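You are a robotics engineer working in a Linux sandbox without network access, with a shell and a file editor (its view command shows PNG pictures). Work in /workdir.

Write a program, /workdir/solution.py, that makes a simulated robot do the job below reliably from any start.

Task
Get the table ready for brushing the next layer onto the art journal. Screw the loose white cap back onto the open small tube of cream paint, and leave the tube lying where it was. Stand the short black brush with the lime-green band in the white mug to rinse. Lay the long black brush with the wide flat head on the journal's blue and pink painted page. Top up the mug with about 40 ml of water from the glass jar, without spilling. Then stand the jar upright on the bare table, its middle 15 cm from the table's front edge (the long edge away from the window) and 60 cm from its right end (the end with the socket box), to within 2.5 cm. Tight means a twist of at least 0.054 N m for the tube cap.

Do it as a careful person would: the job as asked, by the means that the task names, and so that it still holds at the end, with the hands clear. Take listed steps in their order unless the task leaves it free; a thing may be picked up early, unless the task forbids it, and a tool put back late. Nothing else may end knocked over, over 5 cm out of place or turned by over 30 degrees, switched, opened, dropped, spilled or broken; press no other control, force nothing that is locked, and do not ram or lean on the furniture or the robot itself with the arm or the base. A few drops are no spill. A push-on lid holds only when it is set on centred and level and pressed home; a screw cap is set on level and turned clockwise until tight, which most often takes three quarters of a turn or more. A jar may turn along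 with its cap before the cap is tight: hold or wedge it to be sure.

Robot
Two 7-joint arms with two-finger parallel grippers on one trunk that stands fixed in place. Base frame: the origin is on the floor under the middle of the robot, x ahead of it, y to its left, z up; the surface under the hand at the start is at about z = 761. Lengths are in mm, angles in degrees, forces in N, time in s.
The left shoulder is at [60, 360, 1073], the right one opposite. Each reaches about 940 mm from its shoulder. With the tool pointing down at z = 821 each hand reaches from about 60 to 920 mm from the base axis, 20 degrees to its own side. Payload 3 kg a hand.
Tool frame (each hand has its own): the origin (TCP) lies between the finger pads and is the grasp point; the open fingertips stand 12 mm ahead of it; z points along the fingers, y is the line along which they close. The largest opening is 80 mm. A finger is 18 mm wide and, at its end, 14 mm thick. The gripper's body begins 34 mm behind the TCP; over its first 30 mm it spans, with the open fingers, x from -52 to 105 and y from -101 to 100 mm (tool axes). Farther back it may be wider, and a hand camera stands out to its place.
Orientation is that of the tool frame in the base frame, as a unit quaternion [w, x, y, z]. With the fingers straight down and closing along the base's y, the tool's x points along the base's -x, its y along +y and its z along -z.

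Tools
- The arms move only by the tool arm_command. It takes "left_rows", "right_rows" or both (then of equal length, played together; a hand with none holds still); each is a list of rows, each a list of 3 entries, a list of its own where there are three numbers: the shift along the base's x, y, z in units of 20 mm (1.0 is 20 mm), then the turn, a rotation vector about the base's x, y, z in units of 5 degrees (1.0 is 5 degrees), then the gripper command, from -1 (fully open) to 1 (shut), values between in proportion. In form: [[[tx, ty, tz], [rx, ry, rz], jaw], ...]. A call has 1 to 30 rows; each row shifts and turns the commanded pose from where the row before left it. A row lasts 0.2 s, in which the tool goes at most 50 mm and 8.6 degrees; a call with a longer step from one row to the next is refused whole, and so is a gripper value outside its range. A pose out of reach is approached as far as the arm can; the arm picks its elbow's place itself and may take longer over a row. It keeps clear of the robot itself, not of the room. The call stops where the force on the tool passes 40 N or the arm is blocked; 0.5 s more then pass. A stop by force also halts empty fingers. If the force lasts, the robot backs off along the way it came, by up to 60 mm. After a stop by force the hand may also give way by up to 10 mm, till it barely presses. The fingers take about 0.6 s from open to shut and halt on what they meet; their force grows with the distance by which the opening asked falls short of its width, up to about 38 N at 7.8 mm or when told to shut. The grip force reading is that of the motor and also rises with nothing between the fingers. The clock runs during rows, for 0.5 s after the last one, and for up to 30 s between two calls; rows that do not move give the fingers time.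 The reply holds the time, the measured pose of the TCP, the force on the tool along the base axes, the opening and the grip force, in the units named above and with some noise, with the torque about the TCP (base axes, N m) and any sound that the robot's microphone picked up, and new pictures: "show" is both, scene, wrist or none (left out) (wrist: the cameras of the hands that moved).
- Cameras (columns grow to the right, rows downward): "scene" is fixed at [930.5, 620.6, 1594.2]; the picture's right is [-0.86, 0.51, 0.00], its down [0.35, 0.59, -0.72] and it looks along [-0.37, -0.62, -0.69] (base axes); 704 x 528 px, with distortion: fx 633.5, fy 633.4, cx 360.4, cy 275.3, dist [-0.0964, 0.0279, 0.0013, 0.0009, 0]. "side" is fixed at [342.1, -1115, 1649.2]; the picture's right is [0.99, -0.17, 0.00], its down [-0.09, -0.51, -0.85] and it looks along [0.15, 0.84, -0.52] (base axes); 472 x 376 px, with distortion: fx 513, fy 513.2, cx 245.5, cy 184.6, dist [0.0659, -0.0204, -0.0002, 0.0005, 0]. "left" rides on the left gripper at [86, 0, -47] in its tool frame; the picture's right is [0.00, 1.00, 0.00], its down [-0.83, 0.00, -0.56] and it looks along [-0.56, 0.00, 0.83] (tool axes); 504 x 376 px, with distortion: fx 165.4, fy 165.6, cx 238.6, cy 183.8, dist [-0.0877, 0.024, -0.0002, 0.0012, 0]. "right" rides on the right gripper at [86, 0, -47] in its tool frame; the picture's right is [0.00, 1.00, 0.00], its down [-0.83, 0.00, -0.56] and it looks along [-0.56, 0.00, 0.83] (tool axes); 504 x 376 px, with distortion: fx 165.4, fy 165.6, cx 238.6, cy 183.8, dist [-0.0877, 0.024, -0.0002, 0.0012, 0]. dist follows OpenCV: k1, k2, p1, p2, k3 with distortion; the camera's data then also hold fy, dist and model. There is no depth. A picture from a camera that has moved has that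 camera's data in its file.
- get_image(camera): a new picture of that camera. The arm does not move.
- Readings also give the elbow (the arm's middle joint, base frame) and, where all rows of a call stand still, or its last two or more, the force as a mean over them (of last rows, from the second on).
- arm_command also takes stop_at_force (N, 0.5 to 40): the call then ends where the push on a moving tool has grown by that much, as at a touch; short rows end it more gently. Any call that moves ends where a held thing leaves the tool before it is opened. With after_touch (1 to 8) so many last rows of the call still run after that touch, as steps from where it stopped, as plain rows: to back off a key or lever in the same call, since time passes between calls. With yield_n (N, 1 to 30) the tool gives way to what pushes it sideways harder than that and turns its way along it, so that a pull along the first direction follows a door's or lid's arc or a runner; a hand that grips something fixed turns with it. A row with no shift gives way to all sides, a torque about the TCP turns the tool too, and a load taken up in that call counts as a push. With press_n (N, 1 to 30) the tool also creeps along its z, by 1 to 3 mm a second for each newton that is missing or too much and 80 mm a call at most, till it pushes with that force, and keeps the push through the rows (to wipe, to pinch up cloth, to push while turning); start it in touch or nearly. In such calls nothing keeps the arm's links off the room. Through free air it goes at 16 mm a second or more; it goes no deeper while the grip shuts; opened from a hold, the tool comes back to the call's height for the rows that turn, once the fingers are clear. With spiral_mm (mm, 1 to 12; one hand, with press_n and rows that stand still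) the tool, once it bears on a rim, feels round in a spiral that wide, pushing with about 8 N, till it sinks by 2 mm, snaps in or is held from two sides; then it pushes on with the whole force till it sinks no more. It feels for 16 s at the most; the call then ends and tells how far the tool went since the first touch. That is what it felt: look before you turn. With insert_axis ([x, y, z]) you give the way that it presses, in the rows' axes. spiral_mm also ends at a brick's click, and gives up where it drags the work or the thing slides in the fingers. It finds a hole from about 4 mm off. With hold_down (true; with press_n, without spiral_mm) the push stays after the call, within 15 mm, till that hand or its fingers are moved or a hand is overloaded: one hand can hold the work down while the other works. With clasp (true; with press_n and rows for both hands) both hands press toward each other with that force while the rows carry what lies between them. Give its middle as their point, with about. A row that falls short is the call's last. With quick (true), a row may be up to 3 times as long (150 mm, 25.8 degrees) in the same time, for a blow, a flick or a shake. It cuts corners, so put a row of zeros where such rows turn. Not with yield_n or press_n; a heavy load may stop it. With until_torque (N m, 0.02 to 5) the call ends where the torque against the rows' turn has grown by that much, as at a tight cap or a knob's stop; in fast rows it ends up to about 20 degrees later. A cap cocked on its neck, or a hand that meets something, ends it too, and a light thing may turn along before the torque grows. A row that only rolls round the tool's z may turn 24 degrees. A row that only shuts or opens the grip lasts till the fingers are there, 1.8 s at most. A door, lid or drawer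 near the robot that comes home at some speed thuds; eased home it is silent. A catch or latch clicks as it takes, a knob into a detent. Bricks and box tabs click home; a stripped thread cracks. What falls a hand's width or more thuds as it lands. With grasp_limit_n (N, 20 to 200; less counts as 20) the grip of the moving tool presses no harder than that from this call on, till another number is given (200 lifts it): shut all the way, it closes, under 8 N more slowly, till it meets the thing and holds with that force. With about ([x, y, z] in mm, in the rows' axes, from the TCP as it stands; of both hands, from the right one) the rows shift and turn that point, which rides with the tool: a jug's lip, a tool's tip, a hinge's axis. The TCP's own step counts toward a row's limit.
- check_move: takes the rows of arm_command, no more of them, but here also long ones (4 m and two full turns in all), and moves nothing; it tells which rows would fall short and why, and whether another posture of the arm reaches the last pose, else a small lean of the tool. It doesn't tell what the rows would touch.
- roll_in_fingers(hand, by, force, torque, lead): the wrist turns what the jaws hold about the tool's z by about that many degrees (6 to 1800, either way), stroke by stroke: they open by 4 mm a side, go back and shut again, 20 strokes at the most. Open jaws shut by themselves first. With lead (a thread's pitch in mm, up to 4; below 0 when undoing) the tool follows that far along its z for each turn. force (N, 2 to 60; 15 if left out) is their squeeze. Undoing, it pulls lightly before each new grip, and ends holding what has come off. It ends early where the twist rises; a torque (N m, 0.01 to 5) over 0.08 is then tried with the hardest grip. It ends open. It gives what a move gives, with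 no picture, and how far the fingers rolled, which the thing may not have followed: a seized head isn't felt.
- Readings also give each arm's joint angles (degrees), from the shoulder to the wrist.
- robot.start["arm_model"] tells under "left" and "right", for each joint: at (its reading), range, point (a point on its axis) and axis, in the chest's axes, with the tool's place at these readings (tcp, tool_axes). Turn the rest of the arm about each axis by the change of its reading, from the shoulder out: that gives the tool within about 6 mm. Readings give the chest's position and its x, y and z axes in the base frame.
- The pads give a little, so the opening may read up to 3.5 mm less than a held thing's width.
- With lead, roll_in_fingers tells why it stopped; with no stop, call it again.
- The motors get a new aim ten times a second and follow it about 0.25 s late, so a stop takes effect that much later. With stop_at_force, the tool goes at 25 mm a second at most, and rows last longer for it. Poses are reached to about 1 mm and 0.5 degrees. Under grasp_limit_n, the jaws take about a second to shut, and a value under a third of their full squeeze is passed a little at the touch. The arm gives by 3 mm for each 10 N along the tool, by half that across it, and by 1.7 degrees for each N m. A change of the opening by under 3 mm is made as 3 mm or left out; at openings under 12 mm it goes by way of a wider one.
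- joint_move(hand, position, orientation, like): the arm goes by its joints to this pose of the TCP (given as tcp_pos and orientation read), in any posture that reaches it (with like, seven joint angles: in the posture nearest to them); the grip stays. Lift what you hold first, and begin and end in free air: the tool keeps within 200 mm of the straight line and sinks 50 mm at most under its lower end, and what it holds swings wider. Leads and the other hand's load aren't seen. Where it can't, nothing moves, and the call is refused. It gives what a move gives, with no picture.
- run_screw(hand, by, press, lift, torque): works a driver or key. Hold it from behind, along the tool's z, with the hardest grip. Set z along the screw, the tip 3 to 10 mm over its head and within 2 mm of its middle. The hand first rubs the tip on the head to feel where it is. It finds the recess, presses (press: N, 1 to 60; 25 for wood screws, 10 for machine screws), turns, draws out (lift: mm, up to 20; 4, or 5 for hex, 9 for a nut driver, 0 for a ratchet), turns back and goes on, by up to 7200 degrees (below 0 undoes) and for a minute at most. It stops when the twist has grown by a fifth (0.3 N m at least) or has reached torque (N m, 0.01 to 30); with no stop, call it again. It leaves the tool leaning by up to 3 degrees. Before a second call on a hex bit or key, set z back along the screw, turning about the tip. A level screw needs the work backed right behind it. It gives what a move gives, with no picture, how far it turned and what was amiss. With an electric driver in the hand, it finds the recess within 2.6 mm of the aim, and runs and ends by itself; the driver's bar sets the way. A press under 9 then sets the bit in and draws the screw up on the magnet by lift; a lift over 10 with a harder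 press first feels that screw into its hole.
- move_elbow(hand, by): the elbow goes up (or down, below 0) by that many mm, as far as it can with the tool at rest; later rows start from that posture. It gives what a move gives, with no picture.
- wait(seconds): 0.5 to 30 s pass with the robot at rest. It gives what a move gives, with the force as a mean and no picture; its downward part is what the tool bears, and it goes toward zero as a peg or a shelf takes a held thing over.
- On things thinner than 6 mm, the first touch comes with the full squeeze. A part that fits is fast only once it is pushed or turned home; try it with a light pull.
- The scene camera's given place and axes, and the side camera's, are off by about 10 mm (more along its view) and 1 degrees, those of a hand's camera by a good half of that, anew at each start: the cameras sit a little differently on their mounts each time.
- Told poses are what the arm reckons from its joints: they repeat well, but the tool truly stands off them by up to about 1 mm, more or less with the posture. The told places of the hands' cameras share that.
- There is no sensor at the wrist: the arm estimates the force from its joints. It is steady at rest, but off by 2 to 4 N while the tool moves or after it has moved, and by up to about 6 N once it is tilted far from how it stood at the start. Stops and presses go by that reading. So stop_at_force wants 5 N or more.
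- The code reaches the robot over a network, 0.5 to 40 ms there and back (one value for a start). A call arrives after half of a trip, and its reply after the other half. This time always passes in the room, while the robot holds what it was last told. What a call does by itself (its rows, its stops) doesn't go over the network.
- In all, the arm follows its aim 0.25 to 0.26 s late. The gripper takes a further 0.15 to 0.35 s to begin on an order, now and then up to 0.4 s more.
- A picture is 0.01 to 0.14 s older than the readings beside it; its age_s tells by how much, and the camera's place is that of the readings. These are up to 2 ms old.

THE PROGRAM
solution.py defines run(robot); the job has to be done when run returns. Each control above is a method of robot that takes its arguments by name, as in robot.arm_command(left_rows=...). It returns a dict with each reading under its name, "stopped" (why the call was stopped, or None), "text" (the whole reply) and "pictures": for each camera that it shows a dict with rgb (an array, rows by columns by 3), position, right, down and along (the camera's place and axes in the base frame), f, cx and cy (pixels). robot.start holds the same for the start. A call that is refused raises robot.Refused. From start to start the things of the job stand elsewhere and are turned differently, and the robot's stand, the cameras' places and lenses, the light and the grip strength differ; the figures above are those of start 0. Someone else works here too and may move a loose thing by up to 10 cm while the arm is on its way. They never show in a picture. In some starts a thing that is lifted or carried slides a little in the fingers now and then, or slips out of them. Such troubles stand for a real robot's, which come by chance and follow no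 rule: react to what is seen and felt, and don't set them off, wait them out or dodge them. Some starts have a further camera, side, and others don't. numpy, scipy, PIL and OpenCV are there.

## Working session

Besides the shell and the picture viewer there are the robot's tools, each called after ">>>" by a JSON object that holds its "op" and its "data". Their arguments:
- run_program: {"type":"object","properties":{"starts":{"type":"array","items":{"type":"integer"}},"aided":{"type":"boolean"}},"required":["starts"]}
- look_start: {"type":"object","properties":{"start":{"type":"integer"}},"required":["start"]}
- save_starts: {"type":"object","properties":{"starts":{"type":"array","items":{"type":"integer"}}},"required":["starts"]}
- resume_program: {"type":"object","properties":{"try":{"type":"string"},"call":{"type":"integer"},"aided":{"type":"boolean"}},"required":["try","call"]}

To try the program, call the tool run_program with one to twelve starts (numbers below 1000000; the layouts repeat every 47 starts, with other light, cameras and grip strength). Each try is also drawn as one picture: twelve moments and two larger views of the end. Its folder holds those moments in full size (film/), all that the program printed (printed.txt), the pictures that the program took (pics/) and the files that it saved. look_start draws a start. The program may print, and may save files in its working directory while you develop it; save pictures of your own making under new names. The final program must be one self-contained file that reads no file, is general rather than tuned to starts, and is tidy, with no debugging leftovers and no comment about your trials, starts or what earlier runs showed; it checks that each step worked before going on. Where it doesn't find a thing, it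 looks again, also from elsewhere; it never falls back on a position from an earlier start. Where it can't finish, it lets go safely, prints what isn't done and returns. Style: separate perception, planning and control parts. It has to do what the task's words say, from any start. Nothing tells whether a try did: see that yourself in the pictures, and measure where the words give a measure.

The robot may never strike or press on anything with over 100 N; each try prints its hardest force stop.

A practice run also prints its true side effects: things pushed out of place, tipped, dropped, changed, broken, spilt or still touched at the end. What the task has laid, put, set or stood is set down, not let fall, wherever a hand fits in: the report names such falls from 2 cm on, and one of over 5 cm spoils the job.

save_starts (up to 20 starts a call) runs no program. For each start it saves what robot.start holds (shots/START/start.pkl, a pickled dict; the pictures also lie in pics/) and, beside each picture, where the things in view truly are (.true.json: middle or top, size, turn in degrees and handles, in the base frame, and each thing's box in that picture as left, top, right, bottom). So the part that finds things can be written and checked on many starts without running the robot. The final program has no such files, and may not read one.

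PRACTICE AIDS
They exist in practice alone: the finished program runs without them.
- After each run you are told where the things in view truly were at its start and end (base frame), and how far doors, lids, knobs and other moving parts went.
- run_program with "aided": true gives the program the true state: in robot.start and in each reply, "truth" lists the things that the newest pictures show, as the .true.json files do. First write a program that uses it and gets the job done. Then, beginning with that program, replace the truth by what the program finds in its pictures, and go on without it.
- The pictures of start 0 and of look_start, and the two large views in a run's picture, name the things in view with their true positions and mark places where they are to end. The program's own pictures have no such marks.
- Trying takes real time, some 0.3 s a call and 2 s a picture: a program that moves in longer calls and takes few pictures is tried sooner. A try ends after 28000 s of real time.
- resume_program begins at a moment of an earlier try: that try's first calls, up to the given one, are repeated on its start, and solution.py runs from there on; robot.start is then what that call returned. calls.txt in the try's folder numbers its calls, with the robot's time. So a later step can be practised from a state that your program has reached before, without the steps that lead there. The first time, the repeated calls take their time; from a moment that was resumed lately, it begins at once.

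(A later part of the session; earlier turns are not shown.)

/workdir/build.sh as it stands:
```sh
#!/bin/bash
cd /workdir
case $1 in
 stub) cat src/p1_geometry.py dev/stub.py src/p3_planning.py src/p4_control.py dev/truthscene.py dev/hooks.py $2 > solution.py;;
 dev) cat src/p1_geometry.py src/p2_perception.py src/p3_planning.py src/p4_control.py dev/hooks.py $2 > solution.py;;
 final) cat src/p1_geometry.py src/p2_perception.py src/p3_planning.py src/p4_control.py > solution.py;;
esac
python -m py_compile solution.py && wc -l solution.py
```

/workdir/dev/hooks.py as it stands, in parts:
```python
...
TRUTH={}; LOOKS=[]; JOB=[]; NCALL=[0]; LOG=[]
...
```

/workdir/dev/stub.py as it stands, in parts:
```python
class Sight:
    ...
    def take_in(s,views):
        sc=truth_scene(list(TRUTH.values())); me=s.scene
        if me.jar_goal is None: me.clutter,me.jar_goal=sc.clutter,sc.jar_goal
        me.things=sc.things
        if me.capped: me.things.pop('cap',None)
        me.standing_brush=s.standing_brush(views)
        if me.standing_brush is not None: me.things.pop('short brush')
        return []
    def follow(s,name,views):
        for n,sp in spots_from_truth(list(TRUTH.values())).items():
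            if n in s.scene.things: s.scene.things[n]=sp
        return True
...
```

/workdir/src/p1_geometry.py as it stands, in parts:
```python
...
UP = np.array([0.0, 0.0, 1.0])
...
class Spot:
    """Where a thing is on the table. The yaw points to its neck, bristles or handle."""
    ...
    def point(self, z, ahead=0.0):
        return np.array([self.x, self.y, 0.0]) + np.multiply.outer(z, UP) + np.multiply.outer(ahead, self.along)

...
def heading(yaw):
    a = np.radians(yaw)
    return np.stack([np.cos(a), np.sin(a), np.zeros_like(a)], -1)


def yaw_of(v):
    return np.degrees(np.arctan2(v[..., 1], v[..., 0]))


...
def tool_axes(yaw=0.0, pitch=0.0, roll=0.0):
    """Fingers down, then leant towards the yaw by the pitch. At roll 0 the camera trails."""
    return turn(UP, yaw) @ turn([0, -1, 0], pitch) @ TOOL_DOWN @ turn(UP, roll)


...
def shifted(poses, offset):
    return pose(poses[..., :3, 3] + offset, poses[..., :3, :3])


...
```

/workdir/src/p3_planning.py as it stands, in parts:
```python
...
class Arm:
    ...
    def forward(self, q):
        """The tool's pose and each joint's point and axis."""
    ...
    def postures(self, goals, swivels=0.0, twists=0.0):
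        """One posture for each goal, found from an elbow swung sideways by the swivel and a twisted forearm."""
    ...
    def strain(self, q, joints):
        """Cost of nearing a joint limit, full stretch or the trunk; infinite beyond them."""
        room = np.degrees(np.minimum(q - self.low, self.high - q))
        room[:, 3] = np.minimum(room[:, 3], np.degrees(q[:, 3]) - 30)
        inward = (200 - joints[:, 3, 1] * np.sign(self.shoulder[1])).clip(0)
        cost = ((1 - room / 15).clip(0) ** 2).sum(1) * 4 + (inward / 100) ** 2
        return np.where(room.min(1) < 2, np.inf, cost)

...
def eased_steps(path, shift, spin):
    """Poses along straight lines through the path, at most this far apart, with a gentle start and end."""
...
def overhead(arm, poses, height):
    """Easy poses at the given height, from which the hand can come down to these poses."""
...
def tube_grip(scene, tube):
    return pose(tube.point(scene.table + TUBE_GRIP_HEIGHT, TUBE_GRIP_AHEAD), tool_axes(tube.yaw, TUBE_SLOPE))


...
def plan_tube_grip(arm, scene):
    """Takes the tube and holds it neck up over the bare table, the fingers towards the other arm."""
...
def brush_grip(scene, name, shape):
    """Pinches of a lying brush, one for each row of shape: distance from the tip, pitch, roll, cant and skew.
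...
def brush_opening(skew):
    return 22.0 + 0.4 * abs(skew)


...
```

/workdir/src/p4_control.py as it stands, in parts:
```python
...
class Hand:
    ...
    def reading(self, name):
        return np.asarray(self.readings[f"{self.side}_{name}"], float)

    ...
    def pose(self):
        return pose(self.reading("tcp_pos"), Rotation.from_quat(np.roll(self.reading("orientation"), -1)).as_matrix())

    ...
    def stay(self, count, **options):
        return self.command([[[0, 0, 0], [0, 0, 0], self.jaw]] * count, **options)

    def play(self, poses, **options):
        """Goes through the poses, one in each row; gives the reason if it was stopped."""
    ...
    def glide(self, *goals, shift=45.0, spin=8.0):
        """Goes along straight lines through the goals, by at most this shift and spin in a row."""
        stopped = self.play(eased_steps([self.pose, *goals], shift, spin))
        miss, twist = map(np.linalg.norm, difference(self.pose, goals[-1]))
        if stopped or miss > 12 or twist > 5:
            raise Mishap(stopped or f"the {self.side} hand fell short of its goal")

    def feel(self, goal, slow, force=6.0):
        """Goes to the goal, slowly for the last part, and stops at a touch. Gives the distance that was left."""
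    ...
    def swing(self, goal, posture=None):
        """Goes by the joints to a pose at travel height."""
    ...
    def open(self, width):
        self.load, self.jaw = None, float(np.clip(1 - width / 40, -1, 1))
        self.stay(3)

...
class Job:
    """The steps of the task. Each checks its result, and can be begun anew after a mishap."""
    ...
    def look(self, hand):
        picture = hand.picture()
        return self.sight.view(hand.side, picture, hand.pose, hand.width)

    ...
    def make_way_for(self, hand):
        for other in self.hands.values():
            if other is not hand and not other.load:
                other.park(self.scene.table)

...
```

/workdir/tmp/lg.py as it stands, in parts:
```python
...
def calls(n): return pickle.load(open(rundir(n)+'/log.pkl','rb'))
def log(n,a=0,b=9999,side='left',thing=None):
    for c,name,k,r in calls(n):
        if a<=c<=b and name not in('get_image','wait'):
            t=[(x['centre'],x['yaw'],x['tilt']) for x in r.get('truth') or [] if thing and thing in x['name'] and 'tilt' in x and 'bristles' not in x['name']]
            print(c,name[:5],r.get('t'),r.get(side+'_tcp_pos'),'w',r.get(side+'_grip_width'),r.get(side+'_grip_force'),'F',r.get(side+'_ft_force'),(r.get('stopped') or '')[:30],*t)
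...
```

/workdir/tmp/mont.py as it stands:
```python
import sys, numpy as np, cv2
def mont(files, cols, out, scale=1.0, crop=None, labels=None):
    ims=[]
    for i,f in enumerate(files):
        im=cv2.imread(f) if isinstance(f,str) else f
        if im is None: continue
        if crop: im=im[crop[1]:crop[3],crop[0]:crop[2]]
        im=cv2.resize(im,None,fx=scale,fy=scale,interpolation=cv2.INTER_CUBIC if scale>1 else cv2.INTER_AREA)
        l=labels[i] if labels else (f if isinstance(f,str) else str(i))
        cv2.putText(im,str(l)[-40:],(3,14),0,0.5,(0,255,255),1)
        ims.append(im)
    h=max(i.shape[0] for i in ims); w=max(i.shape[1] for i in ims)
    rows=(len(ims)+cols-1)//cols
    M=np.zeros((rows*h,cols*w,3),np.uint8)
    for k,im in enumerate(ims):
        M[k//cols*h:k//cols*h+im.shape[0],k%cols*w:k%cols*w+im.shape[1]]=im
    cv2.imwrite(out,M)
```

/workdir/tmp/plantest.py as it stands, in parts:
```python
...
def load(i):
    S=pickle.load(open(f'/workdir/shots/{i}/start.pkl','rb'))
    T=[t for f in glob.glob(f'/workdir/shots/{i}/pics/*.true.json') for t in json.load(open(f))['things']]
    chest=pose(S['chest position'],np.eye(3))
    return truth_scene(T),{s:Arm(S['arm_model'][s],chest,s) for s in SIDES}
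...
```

```bash
cd /workdir && head -16 runs/018_start17/printed.txt | cut -c1-200; cd tmp; python - <<'E'
from lg import *
for c,n,k,r in calls(18):
    if r.get('stopped') and '40 N' in r['stopped']: log(18,c-2,c+1,'right','lime'); print(k)
log(18,119,133,'right','lime')
print([x for x in calls(18)[5][3]['truth'] if 'lime' in x['name']])
E
```

```text
plain (152, 0, 0, 0, 0) gap -0.3 F 1.0 0.9 dz 0.0 w 5.6 5.6 z 778.0 tilt 1 29.0
plain (152, 12, 0, 0, 0) gap -0.4 F 1.6 1.3 dz 0.0 w 5.6 5.6 z 778.0 tilt 1 29.0
plain (152, 22, 0, 0, 0) gap -0.4 F -1.4 -1.8 dz 0.2 w 5.9 5.9 z 777.0 tilt 1 29.0
the right hand fell short of its goal
plain (162, 0, 0, 0, 0) gap -0.4 F 1.1 0.9 dz 0.0 w 5.3 5.3 z 778.0 tilt 1 29.0
plain (162, 12, 0, 0, 0) gap -0.4 F -0.8 -0.4 dz -0.1 w 5.3 5.3 z 778.0 tilt 1 29.0
plain (152, 0, 0, 4.5, 0) gap -0.4 F 1.1 0.7 dz 0.0 w 5.6 5.6 z 778.0 tilt 1 29.0
plain (152, -12, 0, -4.5, 0) gap -0.4 F 0.2 0.1 dz 0.0 w 5.3 5.3 z 778.0 tilt 1 29.0
plain (90, 0, 0, 0, 20) gap -0.6 F -0.1 0.5 dz 0.0 w 6.5 6.8 z 778.0 tilt 0 49.0
plain (90, 0, 0, 0, -35) gap -0.5 F 1.7 1.3 dz 0.1 w 6.5 6.5 z 778.0 tilt 45 14.0
plain (90, 0, 0, 0, 48) gap -0.3 F 0.7 0.4 dz 0.0 w 6.5 6.5 z 777.0 tilt 45 62.0
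plain (90, 0, 0, 0, -60) gap -0.2 F -0.3 -0.4 dz 0.1 w 6.5 6.5 z 778.0 tilt 45 2.0
the right hand fell short of its goal
the right hand fell short of its goal
  STOP 124 arm_command stopped in row 5 (right hand): the held thing left the tool; the commanded pose is now the measured one
stopped in row 5 (right hand): the held thing left the tool; the commanded pose is now the measured one
48 arm_c 73.0 [513.3, -310.1, 797.6] w 22.3 0.0 F [-0.2, -0.8, -1.9]  ([574.0, -276.0, 766.0], 29.0, 1)
49 arm_c 74.0 [513.4, -309.0, 783.5] w 22.3 0.1 F [-0.2, -0.1, -0.6]  ([574.0, -276.0, 766.0], 29.0, 1)
50 arm_c 76.3 [512.3, -309.8, 775.0] w 22.3 0.0 F [1.4, -1.1, -0.8] stopped in row 10 (right hand) ([574.0, -276.0, 766.0], 29.0, 1)
51 arm_c 78.7 [512.6, -310.0, 774.9] w 5.3 20.5 F [-0.9, -0.9, -0.4]  ([575.0, -276.0, 766.0], 29.0, 1)
{'right_rows': [[[-0.0004651741154702904, -0.0017356715178010519, -0.032727558934584525], [-0.0007370009446064395, -0.00044402937051444164, -0.0011511147536338476], 0.44999999999999996], [[-0.0009303482309405808, -0.0034713430356021037, -0.06545511786917473], [-0.0014740018892130248, -0.00088805874102905, -0.00230222950726803], 0.44999999999999996], [[-0.0009303482309405808, -0.0034713430356021037, -0.06545511786917473], [-0.0014740018892127906, -0.0008880587410290917, -0.0023022295072680807], 0.44999999999999996], [[-0.0009303482309405808, -0.0034713430356021037, -0.06545511786916905], [-0.0014740018892129311, -0.0008880587410287393, -0.002302229507268448], 0.44999999999999996], [[-0.0009303482309405808, -0.0034713430356021037, -0.06545511786917473], [-0.0014740018892128149, -0.0008880587410291494, -0.002302229507268181], 0.44999999999999996], [[-0.0009303482309348965, -0.0034713430356021037, -0.06545511786916905], [-0.0014740018892129144, -0.0008880587410288769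, -0.0023022295072675928], 0.44999999999999996], [[-0.0009303482309405808, -0.0034713430356021037, -0.06545511786917473], [-0.0014740018892128806, -0.0008880587410291265, -0.002302229507267543], 0.44999999999999996], [[-0.0009303482309405808, -0.0034713430356021037, -0.06545511786916905], [-0.0014740018892129103, -0.0008880587410291802, -0.0023022295072678586], 0.44999999999999996], [[-0.0009303482309405808, -0.0034713430356021037, -0.06545511786917473], [-0.0014740018892128027, -0.0008880587410287856, -0.0023022295072687073], 0.44999999999999996], [[-0.0009303482309405808, -0.0034713430356021037, -0.06545511786917473], [-0.0014740018892129875, -0.0008880587410290162, -0.0023022295072678447], 0.44999999999999996], [[-0.0004651741154702904, -0.0017356715178010519, -0.032727558934584525], [-0.0007370009446063825, -0.00044402937051414744, -0.0011511147536338163], 0.44999999999999996]], 'stop_at_force': 5}
119 arm_c 189.8 [581.3, -275.2, 840.7] w 35.6 0.0 F [1.9, -1.0, -1.1]  ([578.0, -275.0, 765.0], 2.0, 45)
120 arm_c 191.5 [621.3, -273.4, 799.4] w 35.6 0.1 F [1.2, -2.8, -1.4]  ([578.0, -275.0, 765.0], 2.0, 45)
121 arm_c 192.4 [619.7, -273.4, 783.9] w 35.6 0.0 F [1.5, -1.8, -2.0]  ([578.0, -275.0, 765.0], 2.0, 45)
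122 arm_c 194.4 [620.3, -273.7, 778.6] w 35.6 0.0 F [1.1, -1.4, -0.3] stopped in row 7 (right hand): ([578.0, -275.0, 765.0], 2.0, 45)
123 arm_c 196.7 [620.3, -273.8, 781.2] w 8.4 19.2 F [0.7, -0.7, 3.5]  ([579.0, -284.0, 765.0], 14.0, 43)
124 arm_c 197.9 [619.8, -273.4, 788.0] w 0.0 26.7 F [1.8, -0.2, -1.2] stopped in row 5 (right hand): ([582.0, -293.0, 765.0], 27.0, 45)
125 arm_c 199.4 [620.0, -273.6, 787.9] w 30.1 0.0 F [2.0, -0.5, -1.3]  ([582.0, -293.0, 765.0], 27.0, 45)
126 arm_c 200.2 [620.4, -274.0, 809.4] w 30.1 0.0 F [0.5, -0.9, -1.2]  ([582.0, -293.0, 765.0], 27.0, 45)
127 arm_c 201.7 [619.7, -273.2, 809.3] w 40.9 0.1 F [1.1, -1.1, -0.8]  ([582.0, -293.0, 765.0], 27.0, 45)
128 arm_c 204.2 [619.8, -275.1, 798.9] w 40.9 0.1 F [-0.1, -1.4, -1.3]  ([582.0, -293.0, 765.0], 27.0, 45)
129 arm_c 205.1 [619.9, -273.0, 784.7] w 40.9 0.0 F [-1.2, 0.8, -0.7]  ([582.0, -293.0, 765.0], 27.0, 45)
130 arm_c 207.0 [619.9, -273.2, 779.4] w 40.9 0.1 F [-0.6, -1.2, 2.6] stopped in row 7 (right hand): ([582.0, -293.0, 765.0], 27.0, 45)
131 arm_c 209.9 [621.3, -271.3, 785.3] w 0.0 3.3 F [0.4, 0.6, 1.1] stopped in row 3 (right hand): ([580.0, -288.0, 766.0], 20.0, 34)
132 arm_c 211.7 [621.0, -271.3, 796.5] w 0.0 4.3 F [-0.8, -0.6, -3.0]  ([580.0, -289.0, 765.0], 20.0, 45)
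133 arm_c 214.2 [621.0, -271.6, 785.5] w 0.0 4.1 F [-1.0, -0.8, 0.5]  ([580.0, -289.0, 766.0], 20.0, 41)
[{'name': 'lime-banded brush', 'centre': [573.0, -274.0, 766.0], 'size': [163.0, 12.0, 10.0], 'yaw': 29.0, 'tilt': 1, 'foot_top_z': [760.0, 772.0]}, {'name': 'lime-banded brush bristles', 'centre': [649.0, -232.0, 765.0], 'moves': 'turns', 'axis': [-0.48, 0.88, 0.0], 'pivot': [645.0, -235.0, 765.0], 'now': 0.1, 'shut_open': [-45.0, 45.0]}]
```

```bash
cd /workdir && cat > tmp/x1.py <<'E'
def _run(robot):
    job=Job(robot); job.sight.take_in([]); sc=job.scene; h=job.hands['right']
    job.make_way_for(h)
    T=lambda: TRUTH['lime-banded brush']
    def G(shape):
        job.sight.follow('',[]); return brush_grip(sc,'short brush',np.array([shape],float))[0][0]
    def put(p):
        g=G([90,0,180,0,0]); h.open(22); h.glide(shifted(h.pose,UP*30),shifted(g,UP*40),shifted(g,UP*8)); h.feel(shifted(g,-UP*5),slow=13,force=5); h.jaw=1.; h.stay(3,grasp_limit_n=20)
        h.glide(shifted(h.pose,UP*30),pose(p+[0,0,30],tool_axes(0,0,180))); h.feel(pose(p,tool_axes(0,0,180)),slow=12); h.open(22); h.glide(shifted(h.pose,UP*40))
    g=G([152,0,180,0,0]); h.swing(shifted(g,UP*300)); h.glide(shifted(g,UP*100)); job.look(h)
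    P=np.array([560,-270,772.]); put(P)
    for shape in [(152,30,180,0,0),(152,37,180,0,0),(90,22,180,0,48),(90,22,180,0,-60),(90,30,180,0,35),(90,30,180,0,-48),(90,30,180,0,60),(90,37,180,0,-35),(90,37,180,0,48),(90,37,180,0,-60),(50,37,180,0,35),(50,37,180,0,-48),(50,37,180,0,60),(30,37,180,0,-20),(130,37,180,0,-48),(130,37,180,0,60)]:
       try:
        g=G(shape); op=brush_opening(shape[4]); y0=T()['yaw']
        h.open(op); h.glide(shifted(g,UP*22),shift=25); h.glide(shifted(g,UP*8),shift=8)
        gap=h.feel(shifted(g,-UP*5),slow=13,force=5)-5; z0=h.pose[2,3]
        h.jaw=1.
        st=h.stay(3,grasp_limit_n=20)
        w,dz,f1=h.width,h.pose[2,3]-z0,h.reading('ft_force')[2]
        h.glide(shifted(h.pose,UP*12),shift=4); w2=h.width; zz=T()['centre'][2]; h.feel(shifted(h.pose,-UP*11.5),slow=12)
        h.open(op); h.glide(shifted(h.pose,UP*22))
        print(shape,'gap',round(gap,1),'dz',round(dz,1),'w',w,w2,'z',zz,'turned',T()['yaw']-y0)
       except Mishap as m: print(shape,m); h.open(30); h.glide(shifted(h.pose,UP*22))
       if abs(T()['yaw'])>25 or np.linalg.norm(T()['centre']-P)>30: put(P)
    for reach,f in ((22,3),(22,6),(10,4),(70,4)):
        job.sight.follow('',[]); b=sc.things['short brush']; ax=tool_axes(b.yaw+70,37,180); h.open(0)
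        g=pose(b.point(761+16,87-reach),ax); h.glide(shifted(g,UP*40),shifted(g,UP*18)); gap=h.feel(shifted(g,-UP*2),slow=20,force=5)-2; c0=T()['centre']
        st=h.play(eased_steps([h.pose,shifted(h.pose,-heading(b.yaw+70)*50)],4,2),press_n=f,insert_axis=[0,0,-1])
        h.glide(shifted(h.pose,UP*30)); print('drag',reach,f,round(gap,1),st,c0,b.yaw,'->',T()['centre'],T()['yaw'],T()['tilt']); put(P)
E
./build.sh stub tmp/x1.py
```

```text
1479 solution.py
```

>>> {"op": "run_program", "data": {"starts": [17], "aided": true}}

```text
start 17: the program ran to its end; ended at 188 s after 103 calls; force stops 0; side effects: none; picture: runs/019_start17/film.png
truly, at the start (base frame, mm): small cream paint tube middle [430.0, 130.0, 772.0], turned -90.0 degrees; lime-banded brush middle [573.0, -274.0, 766.0], turned 29.0 degrees; rinsing mug middle [833.0, -45.0, 810.0], turned -100.0 degrees; wide flat brush middle [858.0, -232.0, 767.0], turned 179.0 degrees; art journal middle [667.0, 72.0, 766.0], turned -89.0 degrees; water jar middle [865.0, -161.0, 825.0], turned 1.0 degrees; table front top [345.0, 50.0, 760.0], turned -90.0 degrees; pink grid ruler middle [524.0, 179.0, 762.0], turned -91.0 degrees; heat tool switch middle [736.0, -421.0, 816.0], slid to 0.0 (shut 0.0, open 12.0); clip lever middle [670.0, 151.0, 777.0], turned to -1.5 degrees (shut -31.0, open 30.0); bulldog clip middle [669.0, 160.0, 769.0], turned -89.0 degrees; lime-banded brush bristles middle [649.0, -232.0, 765.0], turned to 0.1 degrees (shut -45.0, open 45.0); ribbon offcut middle [573.0, 321.0, 762.0], its own corners [[555.0, 338.0, 762.0], [578.0, 300.0, 762.0], [591.0, 305.0, 762.0], [568.0, 343.0, 762.0]], 100% lying open; large pink paint tube middle [682.0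, 237.0, 774.0], turned -82.0 degrees; painted page middle [667.0, 73.0, 771.0], turned to -0.0 degrees (shut 0.0, open 180.0); heat tool middle [742.0, -420.0, 786.0], turned 2.0 degrees
truly, at the end (base frame, mm): small cream paint tube middle [430.0, 130.0, 772.0], turned -90.0 degrees; lime-banded brush middle [556.0, -273.0, 765.0], turned 40.0 degrees; rinsing mug middle [833.0, -45.0, 810.0], turned -100.0 degrees; wide flat brush middle [858.0, -232.0, 767.0], turned 179.0 degrees; art journal middle [667.0, 72.0, 766.0], turned -89.0 degrees; water jar middle [865.0, -161.0, 825.0], turned 1.0 degrees; table front top [345.0, 50.0, 760.0], turned -90.0 degrees; lime-banded brush bristles middle [622.0, -217.0, 767.0], turned to -0.3 degrees (shut -45.0, open 45.0); cream paint dab middle [589.0, -112.0, 765.0], slid to -0.0 (shut 0.0, open 1.0); peach paint dab middle [615.0, -118.0, 765.0], slid to -0.0 (shut 0.0, open 1.0); pink paint dab middle [636.0, -121.0, 765.0], slid to -0.0 (shut 0.0, open 1.0); red paint dab middle [663.0, -121.0, 765.0], slid to -0.0 (shut 0.0, open 1.0); wide flat brush bristles middle [743.0, -230.0, 766.0], turned to 0.1 degrees (shut -45.0, open 45.0); paint palette middle [659.0, -106.0, 762.0], turned -92.0 degrees; heat tool switch middle [736.0, -421.0, 816.0], slid to 0.0 (shut 0.0, open 12.0); heat tool middle [742.0, -420.0, 786.0], turned 2.0 degrees
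truly, parts that move: heat tool switch slides from 0 (shut) to 12 (open) mm: 0 at the start, 0 to 0 on the way, 0 at the end; clip lever turns from -31 (shut) to 30 (open) degrees: -1.5 at the start, -1.5 to -1.5 on the way, -1.5 at the end; lime-banded brush bristles turns from -45 (shut) to 45 (open) degrees: 0.1 at the start, -4.1 to 0.1 on the way, -0.3 at the end; painted page turns from 0 (shut) to 180 (open) degrees: -0 at the start, -0 to -0 on the way, -0 at the end; cream paint dab slides from 0 (shut) to 1 (open) mm: -0 at the start, -0 to -0 on the way, -0 at the end; peach paint dab slides from 0 (shut) to 1 (open) mm: -0 at the start, -0 to -0 on the way, -0 at the end; pink paint dab slides from 0 (shut) to 1 (open) mm: -0 at the start, -0 to -0 on the way, -0 at the end; red paint dab slides from 0 (shut) to 1 (open) mm: -0 at the start, -0 to -0 on the way, -0 at the end
(152, 30, 180, 0, 0) gap 10.5 dz -0.7 w 0.0 0.0 z 766.0 turned 0.0
(152, 37, 180, 0, 0) the right hand fell short of its goal
(90, 22, 180, 0, 48) gap -0.7 dz 1.3 w 7.8 7.8 z 775.0 turned 47.0
(90, 22, 180, 0, -60) gap 1.1 dz 6.0 w 0.0 0.0 z 765.0 turned -11.0
(90, 30, 180, 0, 35) gap -0.5 dz 1.4 w 7.8 7.8 z 775.0 turned 35.0
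(90, 30, 180, 0, -48) gap -0.4 dz 6.0 w 8.1 0.0 z 765.0 turned -3.0
(90, 30, 180, 0, 60) the right hand fell short of its goal
  STOP 90 arm_command stopped in row 5 (right hand): the held thing left the tool; the commanded pose is now the measured one
(90, 37, 180, 0, -35) stopped in row 5 (right hand): the held thing left the tool; the commanded pose is now the measured one
  STOP 97 arm_command stopped in row 3 (right hand): the held thing left the tool; the commanded pose is now the measured one
(90, 37, 180, 0, 48) gap -0.4 dz 7.6 w 0.0 0.0 z 765.0 turned 19.0
Traceback (most recent call last):
  File "solution.py", line 1474, in _run
    if abs(T()['yaw'])>25 or np.linalg.norm(T()['centre']-P)>30: put(P)
                                                                 ~~~^^^
  File "solution.py", line 1458, in put
    g=G([90,0,180,0,0]); h.open(22); h.glide(shifted(h.pose,UP*30),shifted(g,UP*40),shifted(g,UP*8)); h.feel(shifted(g,-UP*5),slow=13,force=5); h.jaw=1.; h.stay(3,grasp_limit_n=20)
                                     ~~~~~~~^^^^^^^^^^^^^^^^^^^^^^^^^^^^^^^^^^^^^^^^^^^^^^^^^^^^^^^^
  File "solution.py", line 972, in glide
    raise Mishap(stopped or f"the {self.side} hand fell short of its goal")
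<run_path>.Mishap: the right hand fell short of its goal
cpu 0
```

```bash
cd /workdir && cat > tmp/x1.py <<'E'
def _run(robot):
    job=Job(robot); job.sight.take_in([]); sc=job.scene; h=job.hands['left']
    job.make_way_for(h)
    T=lambda: TRUTH['lime-banded brush']
    first=True
    for reach,f,pitch,press in ((22,3,40,1),(22,3,40,0),(70,3,40,1),(150,3,40,1),(10,3,40,1),(22,6,40,1),(70,6,30,1)):
        job.sight.follow('',[]); b=sc.things['short brush']; p=b.point(761+15,87-reach); az=yaw_of(p-h.arm.shoulder); ax=tool_axes(az,pitch,180)
        g=pose(p-heading(az)*(12*np.sin(np.radians(pitch))-9*np.cos(np.radians(pitch))),ax)
        if first: h.swing(overhead(h.arm,g,1091)); h.open(0); h.glide(shifted(g,UP*100)); job.look(h); first=False
        h.glide(shifted(g,UP*40),shifted(g,UP*18)); gap=h.feel(shifted(g,-UP*3),slow=21,force=5)-3; c0=T()['centre']; z0=h.pose[2,3]; p0=h.pose[:3,3]
        if press: st=h.play(eased_steps([h.pose,shifted(h.pose,-heading(az)*25)],3,2),press_n=f,insert_axis=[0,0,-1])
        else: st=h.play(eased_steps([h.pose,shifted(h.pose,-UP*1.2),shifted(h.pose,-heading(az)*25-UP*1.2)],3,2))
        d=h.pose[:3,3]-p0; F=h.reading('ft_force')
        h.glide(shifted(h.pose,UP*30)); job.sight.follow('',[]); b2=sc.things['short brush']
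        print('drag',reach,f,press,'gap',round(gap,1),st,'hand',d.round(1),F,'point',(b2.point(0,87-reach)-b.point(0,87-reach)).round(1),b.yaw,'->',T()['centre'],T()['yaw'],T()['tilt'])
E
./build.sh stub tmp/x1.py
```

```text
1465 solution.py
```

>>> {"op": "run_program", "data": {"starts": [30], "aided": true}}

```text
start 30: the program ran to its end; ended at 68 s after 35 calls; force stops 0; side effects: none; picture: runs/020_start30/film.png
truly, at the start (base frame, mm): small cream paint tube middle [430.0, 380.0, 772.0], turned -90.0 degrees; lime-banded brush middle [942.0, 188.0, 766.0], turned 94.0 degrees; rinsing mug middle [686.0, 20.0, 810.0], turned 90.0 degrees; wide flat brush middle [615.0, -54.0, 767.0], turned 1.0 degrees; art journal middle [667.0, 322.0, 766.0], turned -89.0 degrees; water jar middle [823.0, -12.0, 825.0], turned 161.0 degrees; table front top [345.0, 300.0, 760.0], turned -90.0 degrees; heat tool switch middle [736.0, -171.0, 816.0], slid to 0.0 (shut 0.0, open 12.0); wide flat brush bristles middle [730.0, -51.0, 766.0], turned to 0.1 degrees (shut -45.0, open 45.0); cream paint dab middle [589.0, 138.0, 765.0], slid to -0.0 (shut 0.0, open 1.0); peach paint dab middle [615.0, 132.0, 765.0], slid to -0.0 (shut 0.0, open 1.0); pink paint dab middle [636.0, 129.0, 765.0], slid to -0.0 (shut 0.0, open 1.0); red paint dab middle [663.0, 129.0, 765.0], slid to -0.0 (shut 0.0, open 1.0); heat tool middle [742.0, -171.0, 786.0], turned 2.0 degrees; pink grid ruler middle [524.0, 429.0, 762.0], turned -91.0 degrees; paint palette middle [659.0, 144.0, 762.0], turned -92.0 degrees
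truly, at the end (base frame, mm): small cream paint tube middle [430.0, 380.0, 772.0], turned -90.0 degrees; lime-banded brush middle [915.0, 190.0, 765.0], turned 92.0 degrees; rinsing mug middle [686.0, 20.0, 810.0], turned 90.0 degrees; wide flat brush middle [615.0, -54.0, 767.0], turned 1.0 degrees; art journal middle [667.0, 322.0, 766.0], turned -89.0 degrees; water jar middle [823.0, -12.0, 825.0], turned 161.0 degrees; table front top [345.0, 300.0, 760.0], turned -90.0 degrees; lime-banded brush bristles middle [911.0, 276.0, 766.0], turned to -0.1 degrees (shut -45.0, open 45.0); bulldog clip middle [1028.0, 212.0, 768.0], turned -60.0 degrees; clip lever middle [1034.0, 202.0, 773.0], turned to -31.0 degrees (shut -31.0, open 30.0); plastic scraper card middle [818.0, 342.0, 761.0], turned -83.0 degrees; roller middle [1035.0, 345.0, 776.0], turned to -0.0 degrees (shut 0.0, open 360.0); sponge middle [1040.0, 30.0, 776.0]; paint palette middle [659.0, 144.0, 762.0], turned -92.0 degrees; red paint dab middle [663.0, 129.0, 765.0], slid to -0.0 (shut 0.0, open 1.0); painted page middle [667.0, 322.0, 771.0], turned to -0.0 degrees (shut 0.0, open 180.0)
truly, parts that move: heat tool switch slides from 0 (shut) to 12 (open) mm: 0 at the start, 0 to 0 on the way, 0 at the end; wide flat brush bristles turns from -45 (shut) to 45 (open) degrees: 0.1 at the start, 0.1 to 0.1 on the way, 0.1 at the end; cream paint dab slides from 0 (shut) to 1 (open) mm: -0 at the start, -0 to -0 on the way, -0 at the end; peach paint dab slides from 0 (shut) to 1 (open) mm: -0 at the start, -0 to -0 on the way, -0 at the end; pink paint dab slides from 0 (shut) to 1 (open) mm: -0 at the start, -0 to -0 on the way, -0 at the end; red paint dab slides from 0 (shut) to 1 (open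) mm: -0 at the start, -0 to -0 on the way, -0 at the end; clip lever turns from -31 (shut) to 30 (open) degrees: -1.5 at the start, -31 to -1.5 on the way, -31 at the end; painted page turns from 0 (shut) to 180 (open) degrees: -0 at the start, -0 to -0 on the way, -0 at the end
drag 22 3 1 gap 7.7 None hand [-24.5   2.7  -8.2] [ 1.2 -0.3  2.5] point [-5. -1.  0.] 94.0 -> [937.0, 187.0, 765.0] 94.0 53
drag 22 3 0 gap 5.8 None hand [-25.2   2.5  -1.4] [ 0.7 -1.6 -0.3] point [1.2 0.1 0. ] 94.0 -> [937.0, 187.0, 765.0] 93.0 53
drag 70 3 1 gap 7.7 None hand [-25.    4.3  -4. ] [-0.6 -0.4  0.7] point [-6.  2.  0.] 93.0 -> [931.0, 189.0, 765.0] 93.0 135
drag 150 3 1 gap 17.8 None hand [-7.8  1.4 -7. ] [-2.   0.2  0.5] point [0. 0. 0.] 93.0 -> [931.0, 189.0, 765.0] 93.0 135
drag 10 3 1 gap 6.5 None hand [-25.6   3.   -6.8] [ 0.  -0.1  0.6] point [-8.  0.  0.] 93.0 -> [923.0, 189.0, 765.0] 93.0 146
drag 22 6 1 gap 7.7 None hand [-22.9   2.6  -8.2] [4.9 0.1 5.9] point [ 0.2 -0.9  0. ] 93.0 -> [922.0, 188.0, 765.0] 92.0 150
drag 70 6 1 gap 8.1 None hand [-25.    4.   -6.3] [-0.3  0.2  0.7] point [-7.  2.  0.] 92.0 -> [915.0, 190.0, 765.0] 92.0 45
cpu 0
```

```bash
cd /workdir && cat > tmp/x1.py <<'E'
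def _run(robot):
    job=Job(robot); job.sight.take_in([]); sc=job.scene; h=job.hands['left']
    job.make_way_for(h)
    T=lambda: TRUTH['lime-banded brush']
    first=True
    for reach,pitch,off,up,dist in ((45,43,0,0.5,22),(45,43,25,0.5,30),(70,40,-25,0.5,30),(100,40,0,0.5,25),(120,35,0,0.5,25),(90,30,0,0.5,25),(90,30,30,0.5,30)):
      try:
        job.sight.follow('',[]); b=sc.things['short brush']; p=b.point(0,87-reach); az=yaw_of(p-h.arm.shoulder); ax=tool_axes(az+off,pitch,180)
        s,c=np.sin(np.radians(pitch)),np.cos(np.radians(pitch)); n=heading(b.yaw+90); n=n*np.sign(n@heading(az))
        tip=p+n*(11+14*abs(heading(az+off+90)@n))+UP*761
        g=pose(tip-heading(az+off)*(12*s-9*c)+UP*(12*c+9*s),ax)
        if first: h.swing(overhead(h.arm,g,1091)); h.open(0); h.glide(shifted(g,UP*100)); job.look(h); first=False
        h.glide(shifted(g,UP*40),shifted(g,UP*16)); gap=h.feel(shifted(g,-UP*3),slow=19,force=5)-3; c0=T()['centre']; p0=h.pose[:3,3]
        st=h.play(eased_steps([h.pose,shifted(h.pose,UP*up),shifted(h.pose,-n*dist+UP*up)],3,2))
        d=h.pose[:3,3]-p0; F=h.reading('ft_force')
        h.glide(shifted(h.pose,UP*30+n*5)); job.sight.follow('',[]); b2=sc.things['short brush']
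        print('pull',reach,pitch,off,'gap',round(gap,1),st,'miss',(p0-g[:3,3]).round(1),'hand',d.round(1),F,'point',(b2.point(0,87-reach)-b.point(0,87-reach)).round(1),b.yaw,'->',T()['centre'],T()['yaw'],T()['tilt'])
      except Mishap as m: print(reach,pitch,off,m)
E
./build.sh stub tmp/x1.py
```

```text
1468 solution.py
```

>>> {"op": "run_program", "data": {"starts": [30], "aided": true}}

```text
start 30: the program ran to its end; ended at 26 s after 16 calls; force stops 0; side effects: none; picture: runs/021_start30/film.png
truly, at the start (base frame, mm): small cream paint tube middle [430.0, 380.0, 772.0], turned -90.0 degrees; lime-banded brush middle [942.0, 188.0, 766.0], turned 94.0 degrees; rinsing mug middle [686.0, 20.0, 810.0], turned 90.0 degrees; wide flat brush middle [615.0, -54.0, 767.0], turned 1.0 degrees; art journal middle [667.0, 322.0, 766.0], turned -89.0 degrees; water jar middle [823.0, -12.0, 825.0], turned 161.0 degrees; table front top [345.0, 300.0, 760.0], turned -90.0 degrees; heat tool switch middle [736.0, -171.0, 816.0], slid to 0.0 (shut 0.0, open 12.0); wide flat brush bristles middle [730.0, -51.0, 766.0], turned to 0.1 degrees (shut -45.0, open 45.0); cream paint dab middle [589.0, 138.0, 765.0], slid to -0.0 (shut 0.0, open 1.0); peach paint dab middle [615.0, 132.0, 765.0], slid to -0.0 (shut 0.0, open 1.0); pink paint dab middle [636.0, 129.0, 765.0], slid to -0.0 (shut 0.0, open 1.0); red paint dab middle [663.0, 129.0, 765.0], slid to -0.0 (shut 0.0, open 1.0); heat tool middle [742.0, -171.0, 786.0], turned 2.0 degrees; pink grid ruler middle [524.0, 429.0, 762.0], turned -91.0 degrees; paint palette middle [659.0, 144.0, 762.0], turned -92.0 degrees
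truly, at the end (base frame, mm): small cream paint tube middle [430.0, 380.0, 772.0], turned -90.0 degrees; lime-banded brush middle [942.0, 188.0, 766.0], turned 94.0 degrees; rinsing mug middle [686.0, 20.0, 810.0], turned 90.0 degrees; wide flat brush middle [615.0, -54.0, 767.0], turned 1.0 degrees; art journal middle [667.0, 322.0, 766.0], turned -89.0 degrees; water jar middle [823.0, -12.0, 825.0], turned 161.0 degrees; table front top [345.0, 300.0, 760.0], turned -90.0 degrees; lime-banded brush bristles middle [936.0, 274.0, 765.0], turned to 0.1 degrees (shut -45.0, open 45.0); bulldog clip middle [1028.0, 212.0, 768.0], turned -60.0 degrees; clip lever middle [1034.0, 202.0, 773.0], turned to -31.0 degrees (shut -31.0, open 30.0); roller middle [1035.0, 345.0, 776.0], turned to -0.0 degrees (shut 0.0, open 360.0); plastic scraper card middle [818.0, 342.0, 761.0], turned -83.0 degrees; sponge middle [1040.0, 30.0, 776.0]; rubber brayer middle [1030.0, 419.0, 771.0], turned -86.0 degrees; small red paint tube middle [808.0, 470.0, 770.0], turned 100.0 degrees; red paint dab middle [663.0, 129.0, 765.0], slid to -0.0 (shut 0.0, open 1.0)
truly, parts that move: heat tool switch slides from 0 (shut) to 12 (open) mm: 0 at the start, 0 to 0 on the way, 0 at the end; wide flat brush bristles turns from -45 (shut) to 45 (open) degrees: 0.1 at the start, 0.1 to 0.1 on the way, 0.1 at the end; cream paint dab slides from 0 (shut) to 1 (open) mm: -0 at the start, -0 to -0 on the way, -0 at the end; peach paint dab slides from 0 (shut) to 1 (open) mm: -0 at the start, -0 to -0 on the way, -0 at the end; pink paint dab slides from 0 (shut) to 1 (open) mm: -0 at the start, -0 to -0 on the way, -0 at the end; red paint dab slides from 0 (shut) to 1 (open) mm: -0 at the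 start, -0 to -0 on the way, -0 at the end; clip lever turns from -31 (shut) to 30 (open) degrees: -1.5 at the start, -31 to -1.5 on the way, -31 at the end; painted page turns from 0 (shut) to 180 (open) degrees: -0 at the start, -0 to -0 on the way, -0 at the end
pull 45 43 0 gap 8.8 None miss [-2.2 -0.1  8.8] hand [-21.5  -2.2   0.1] [-0.2  0.1  0.3] point [0. 0. 0.] 94.0 -> [942.0, 188.0, 766.0] 94.0 1
45 43 25 the left hand fell short of its goal
70 40 -25 the left hand fell short of its goal
100 40 0 the left hand fell short of its goal
120 35 0 the left hand fell short of its goal
90 30 0 the left hand fell short of its goal
90 30 30 the left hand fell short of its goal
cpu 0
```

```bash
cd /workdir && export OMP_NUM_THREADS=1 OPENBLAS_NUM_THREADS=1; cat > tmp/t1.py <<'E'
import sys; sys.argv=sys.argv[:1]
exec(open('/workdir/tmp/plantest.py').read())
sc,arms=load(16); sc.things.pop('cap'); a=arms['left']
for x,y in ((346,273),(300,330),(300,150),(380,60),(300,0),(450,-50)):
    o=[]
    for yaw in range(0,360,45):
        sc.things['tube']=Spot(x,y,yaw); r=plan_tube_grip(a,sc); o.append('  - ' if r is None else f'{r.cost:4.1f}')
    print(x,y,*o)
sc.things['tube']=Spot(346,273,7); g=tube_grip(sc,sc.things['tube'])
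for dz in (0,55,145,330):
  for sw in (-70,-35,0,35,70):
    q,e=a.postures(shifted(g,UP*dz)[None],np.array([sw*1.])); print(dz,sw,np.degrees(q).round(),e.round(1),a.strain(q,a.forward(q)[1]))
E
python tmp/t1.py
```

```text
346 273   -   3.7  3.2  2.6  3.2  3.2  1.9  2.4
300 330   -    -    -    -    -    -    -    - 
300 150  2.5  3.7   -   2.0  2.2  2.0  1.9  3.0
380 60  0.6  1.7  2.6  1.3  0.6  0.4  0.1  0.4
300 0  0.6  3.1   -   0.9  0.6  0.4  0.1  4.7
450 -50  1.3  2.1  3.3  1.3  0.6  0.4  0.1  0.9
0 -70 [[ 48.  18. -13. 156. 103.  -1. -60.]] [0.] [0.]
0 -35 [[ 21.  14.   3. 170.  23. -12.   8.]] [0.] [2.33452177]
0 0 [[ 30.  14. -12. 171.   2. -12.  24.]] [0.] [2.6910314]
0 35 [[ 55.  24. -51. 162. -72. -17.  88.]] [0.] [0.19419342]
0 70 [[ -32.   18.   31.  159. -100.   10.  103.]] [0.] [0.]
55 -70 [[125.   8. -93. 171.  48.   5.  -8.]] [0.] [2.6837295]
55 -35 [[  9.  -3.  -1. 173. -36.   3.  50.]] [0.] [inf]
55 0 [[-19.  -4.  31. 174. -18.   2.  38.]] [0.] [inf]
55 35 [[-30.  -5.  49. 175.   3.   2.  23.]] [0.] [inf]
55 70 [[-112.    4.  116.  171.  -53.    6.   62.]] [0.] [2.3958788]
145 -70 [[ 150.   45. -118.  171.   56.   43.  -13.]] [0.] [2.40357311]
145 -35 [[ 31. -29. -21. 174. -27.  29.  42.]] [0.] [inf]
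145 0 [[  5. -29.  15. 175.   9.  27.  18.]] [0.] [inf]
145 35 [[-16. -35.  45. 173.  39.  33.  -1.]] [0.] [inf]
145 70 [[-129.   35.  135.  172.  -48.   37.   56.]] [0.] [2.86125115]
330 -70 [[ 143.   69. -138.  155.   40.   81.  -14.]] [0.] [0.23926048]
330 -35 [[ 37. -52. -17. 157. -19.  68.  39.]] [0.] [0.]
330 0 [[  2. -51.  13. 158.   9.  66.  15.]] [0.] [0.]
330 35 [[-27. -62.  36. 156.  32.  75.  -6.]] [0.] [0.]
330 70 [[-128.   56.  152.  156.  -30.   73.   49.]] [0.] [0.11991022]
```

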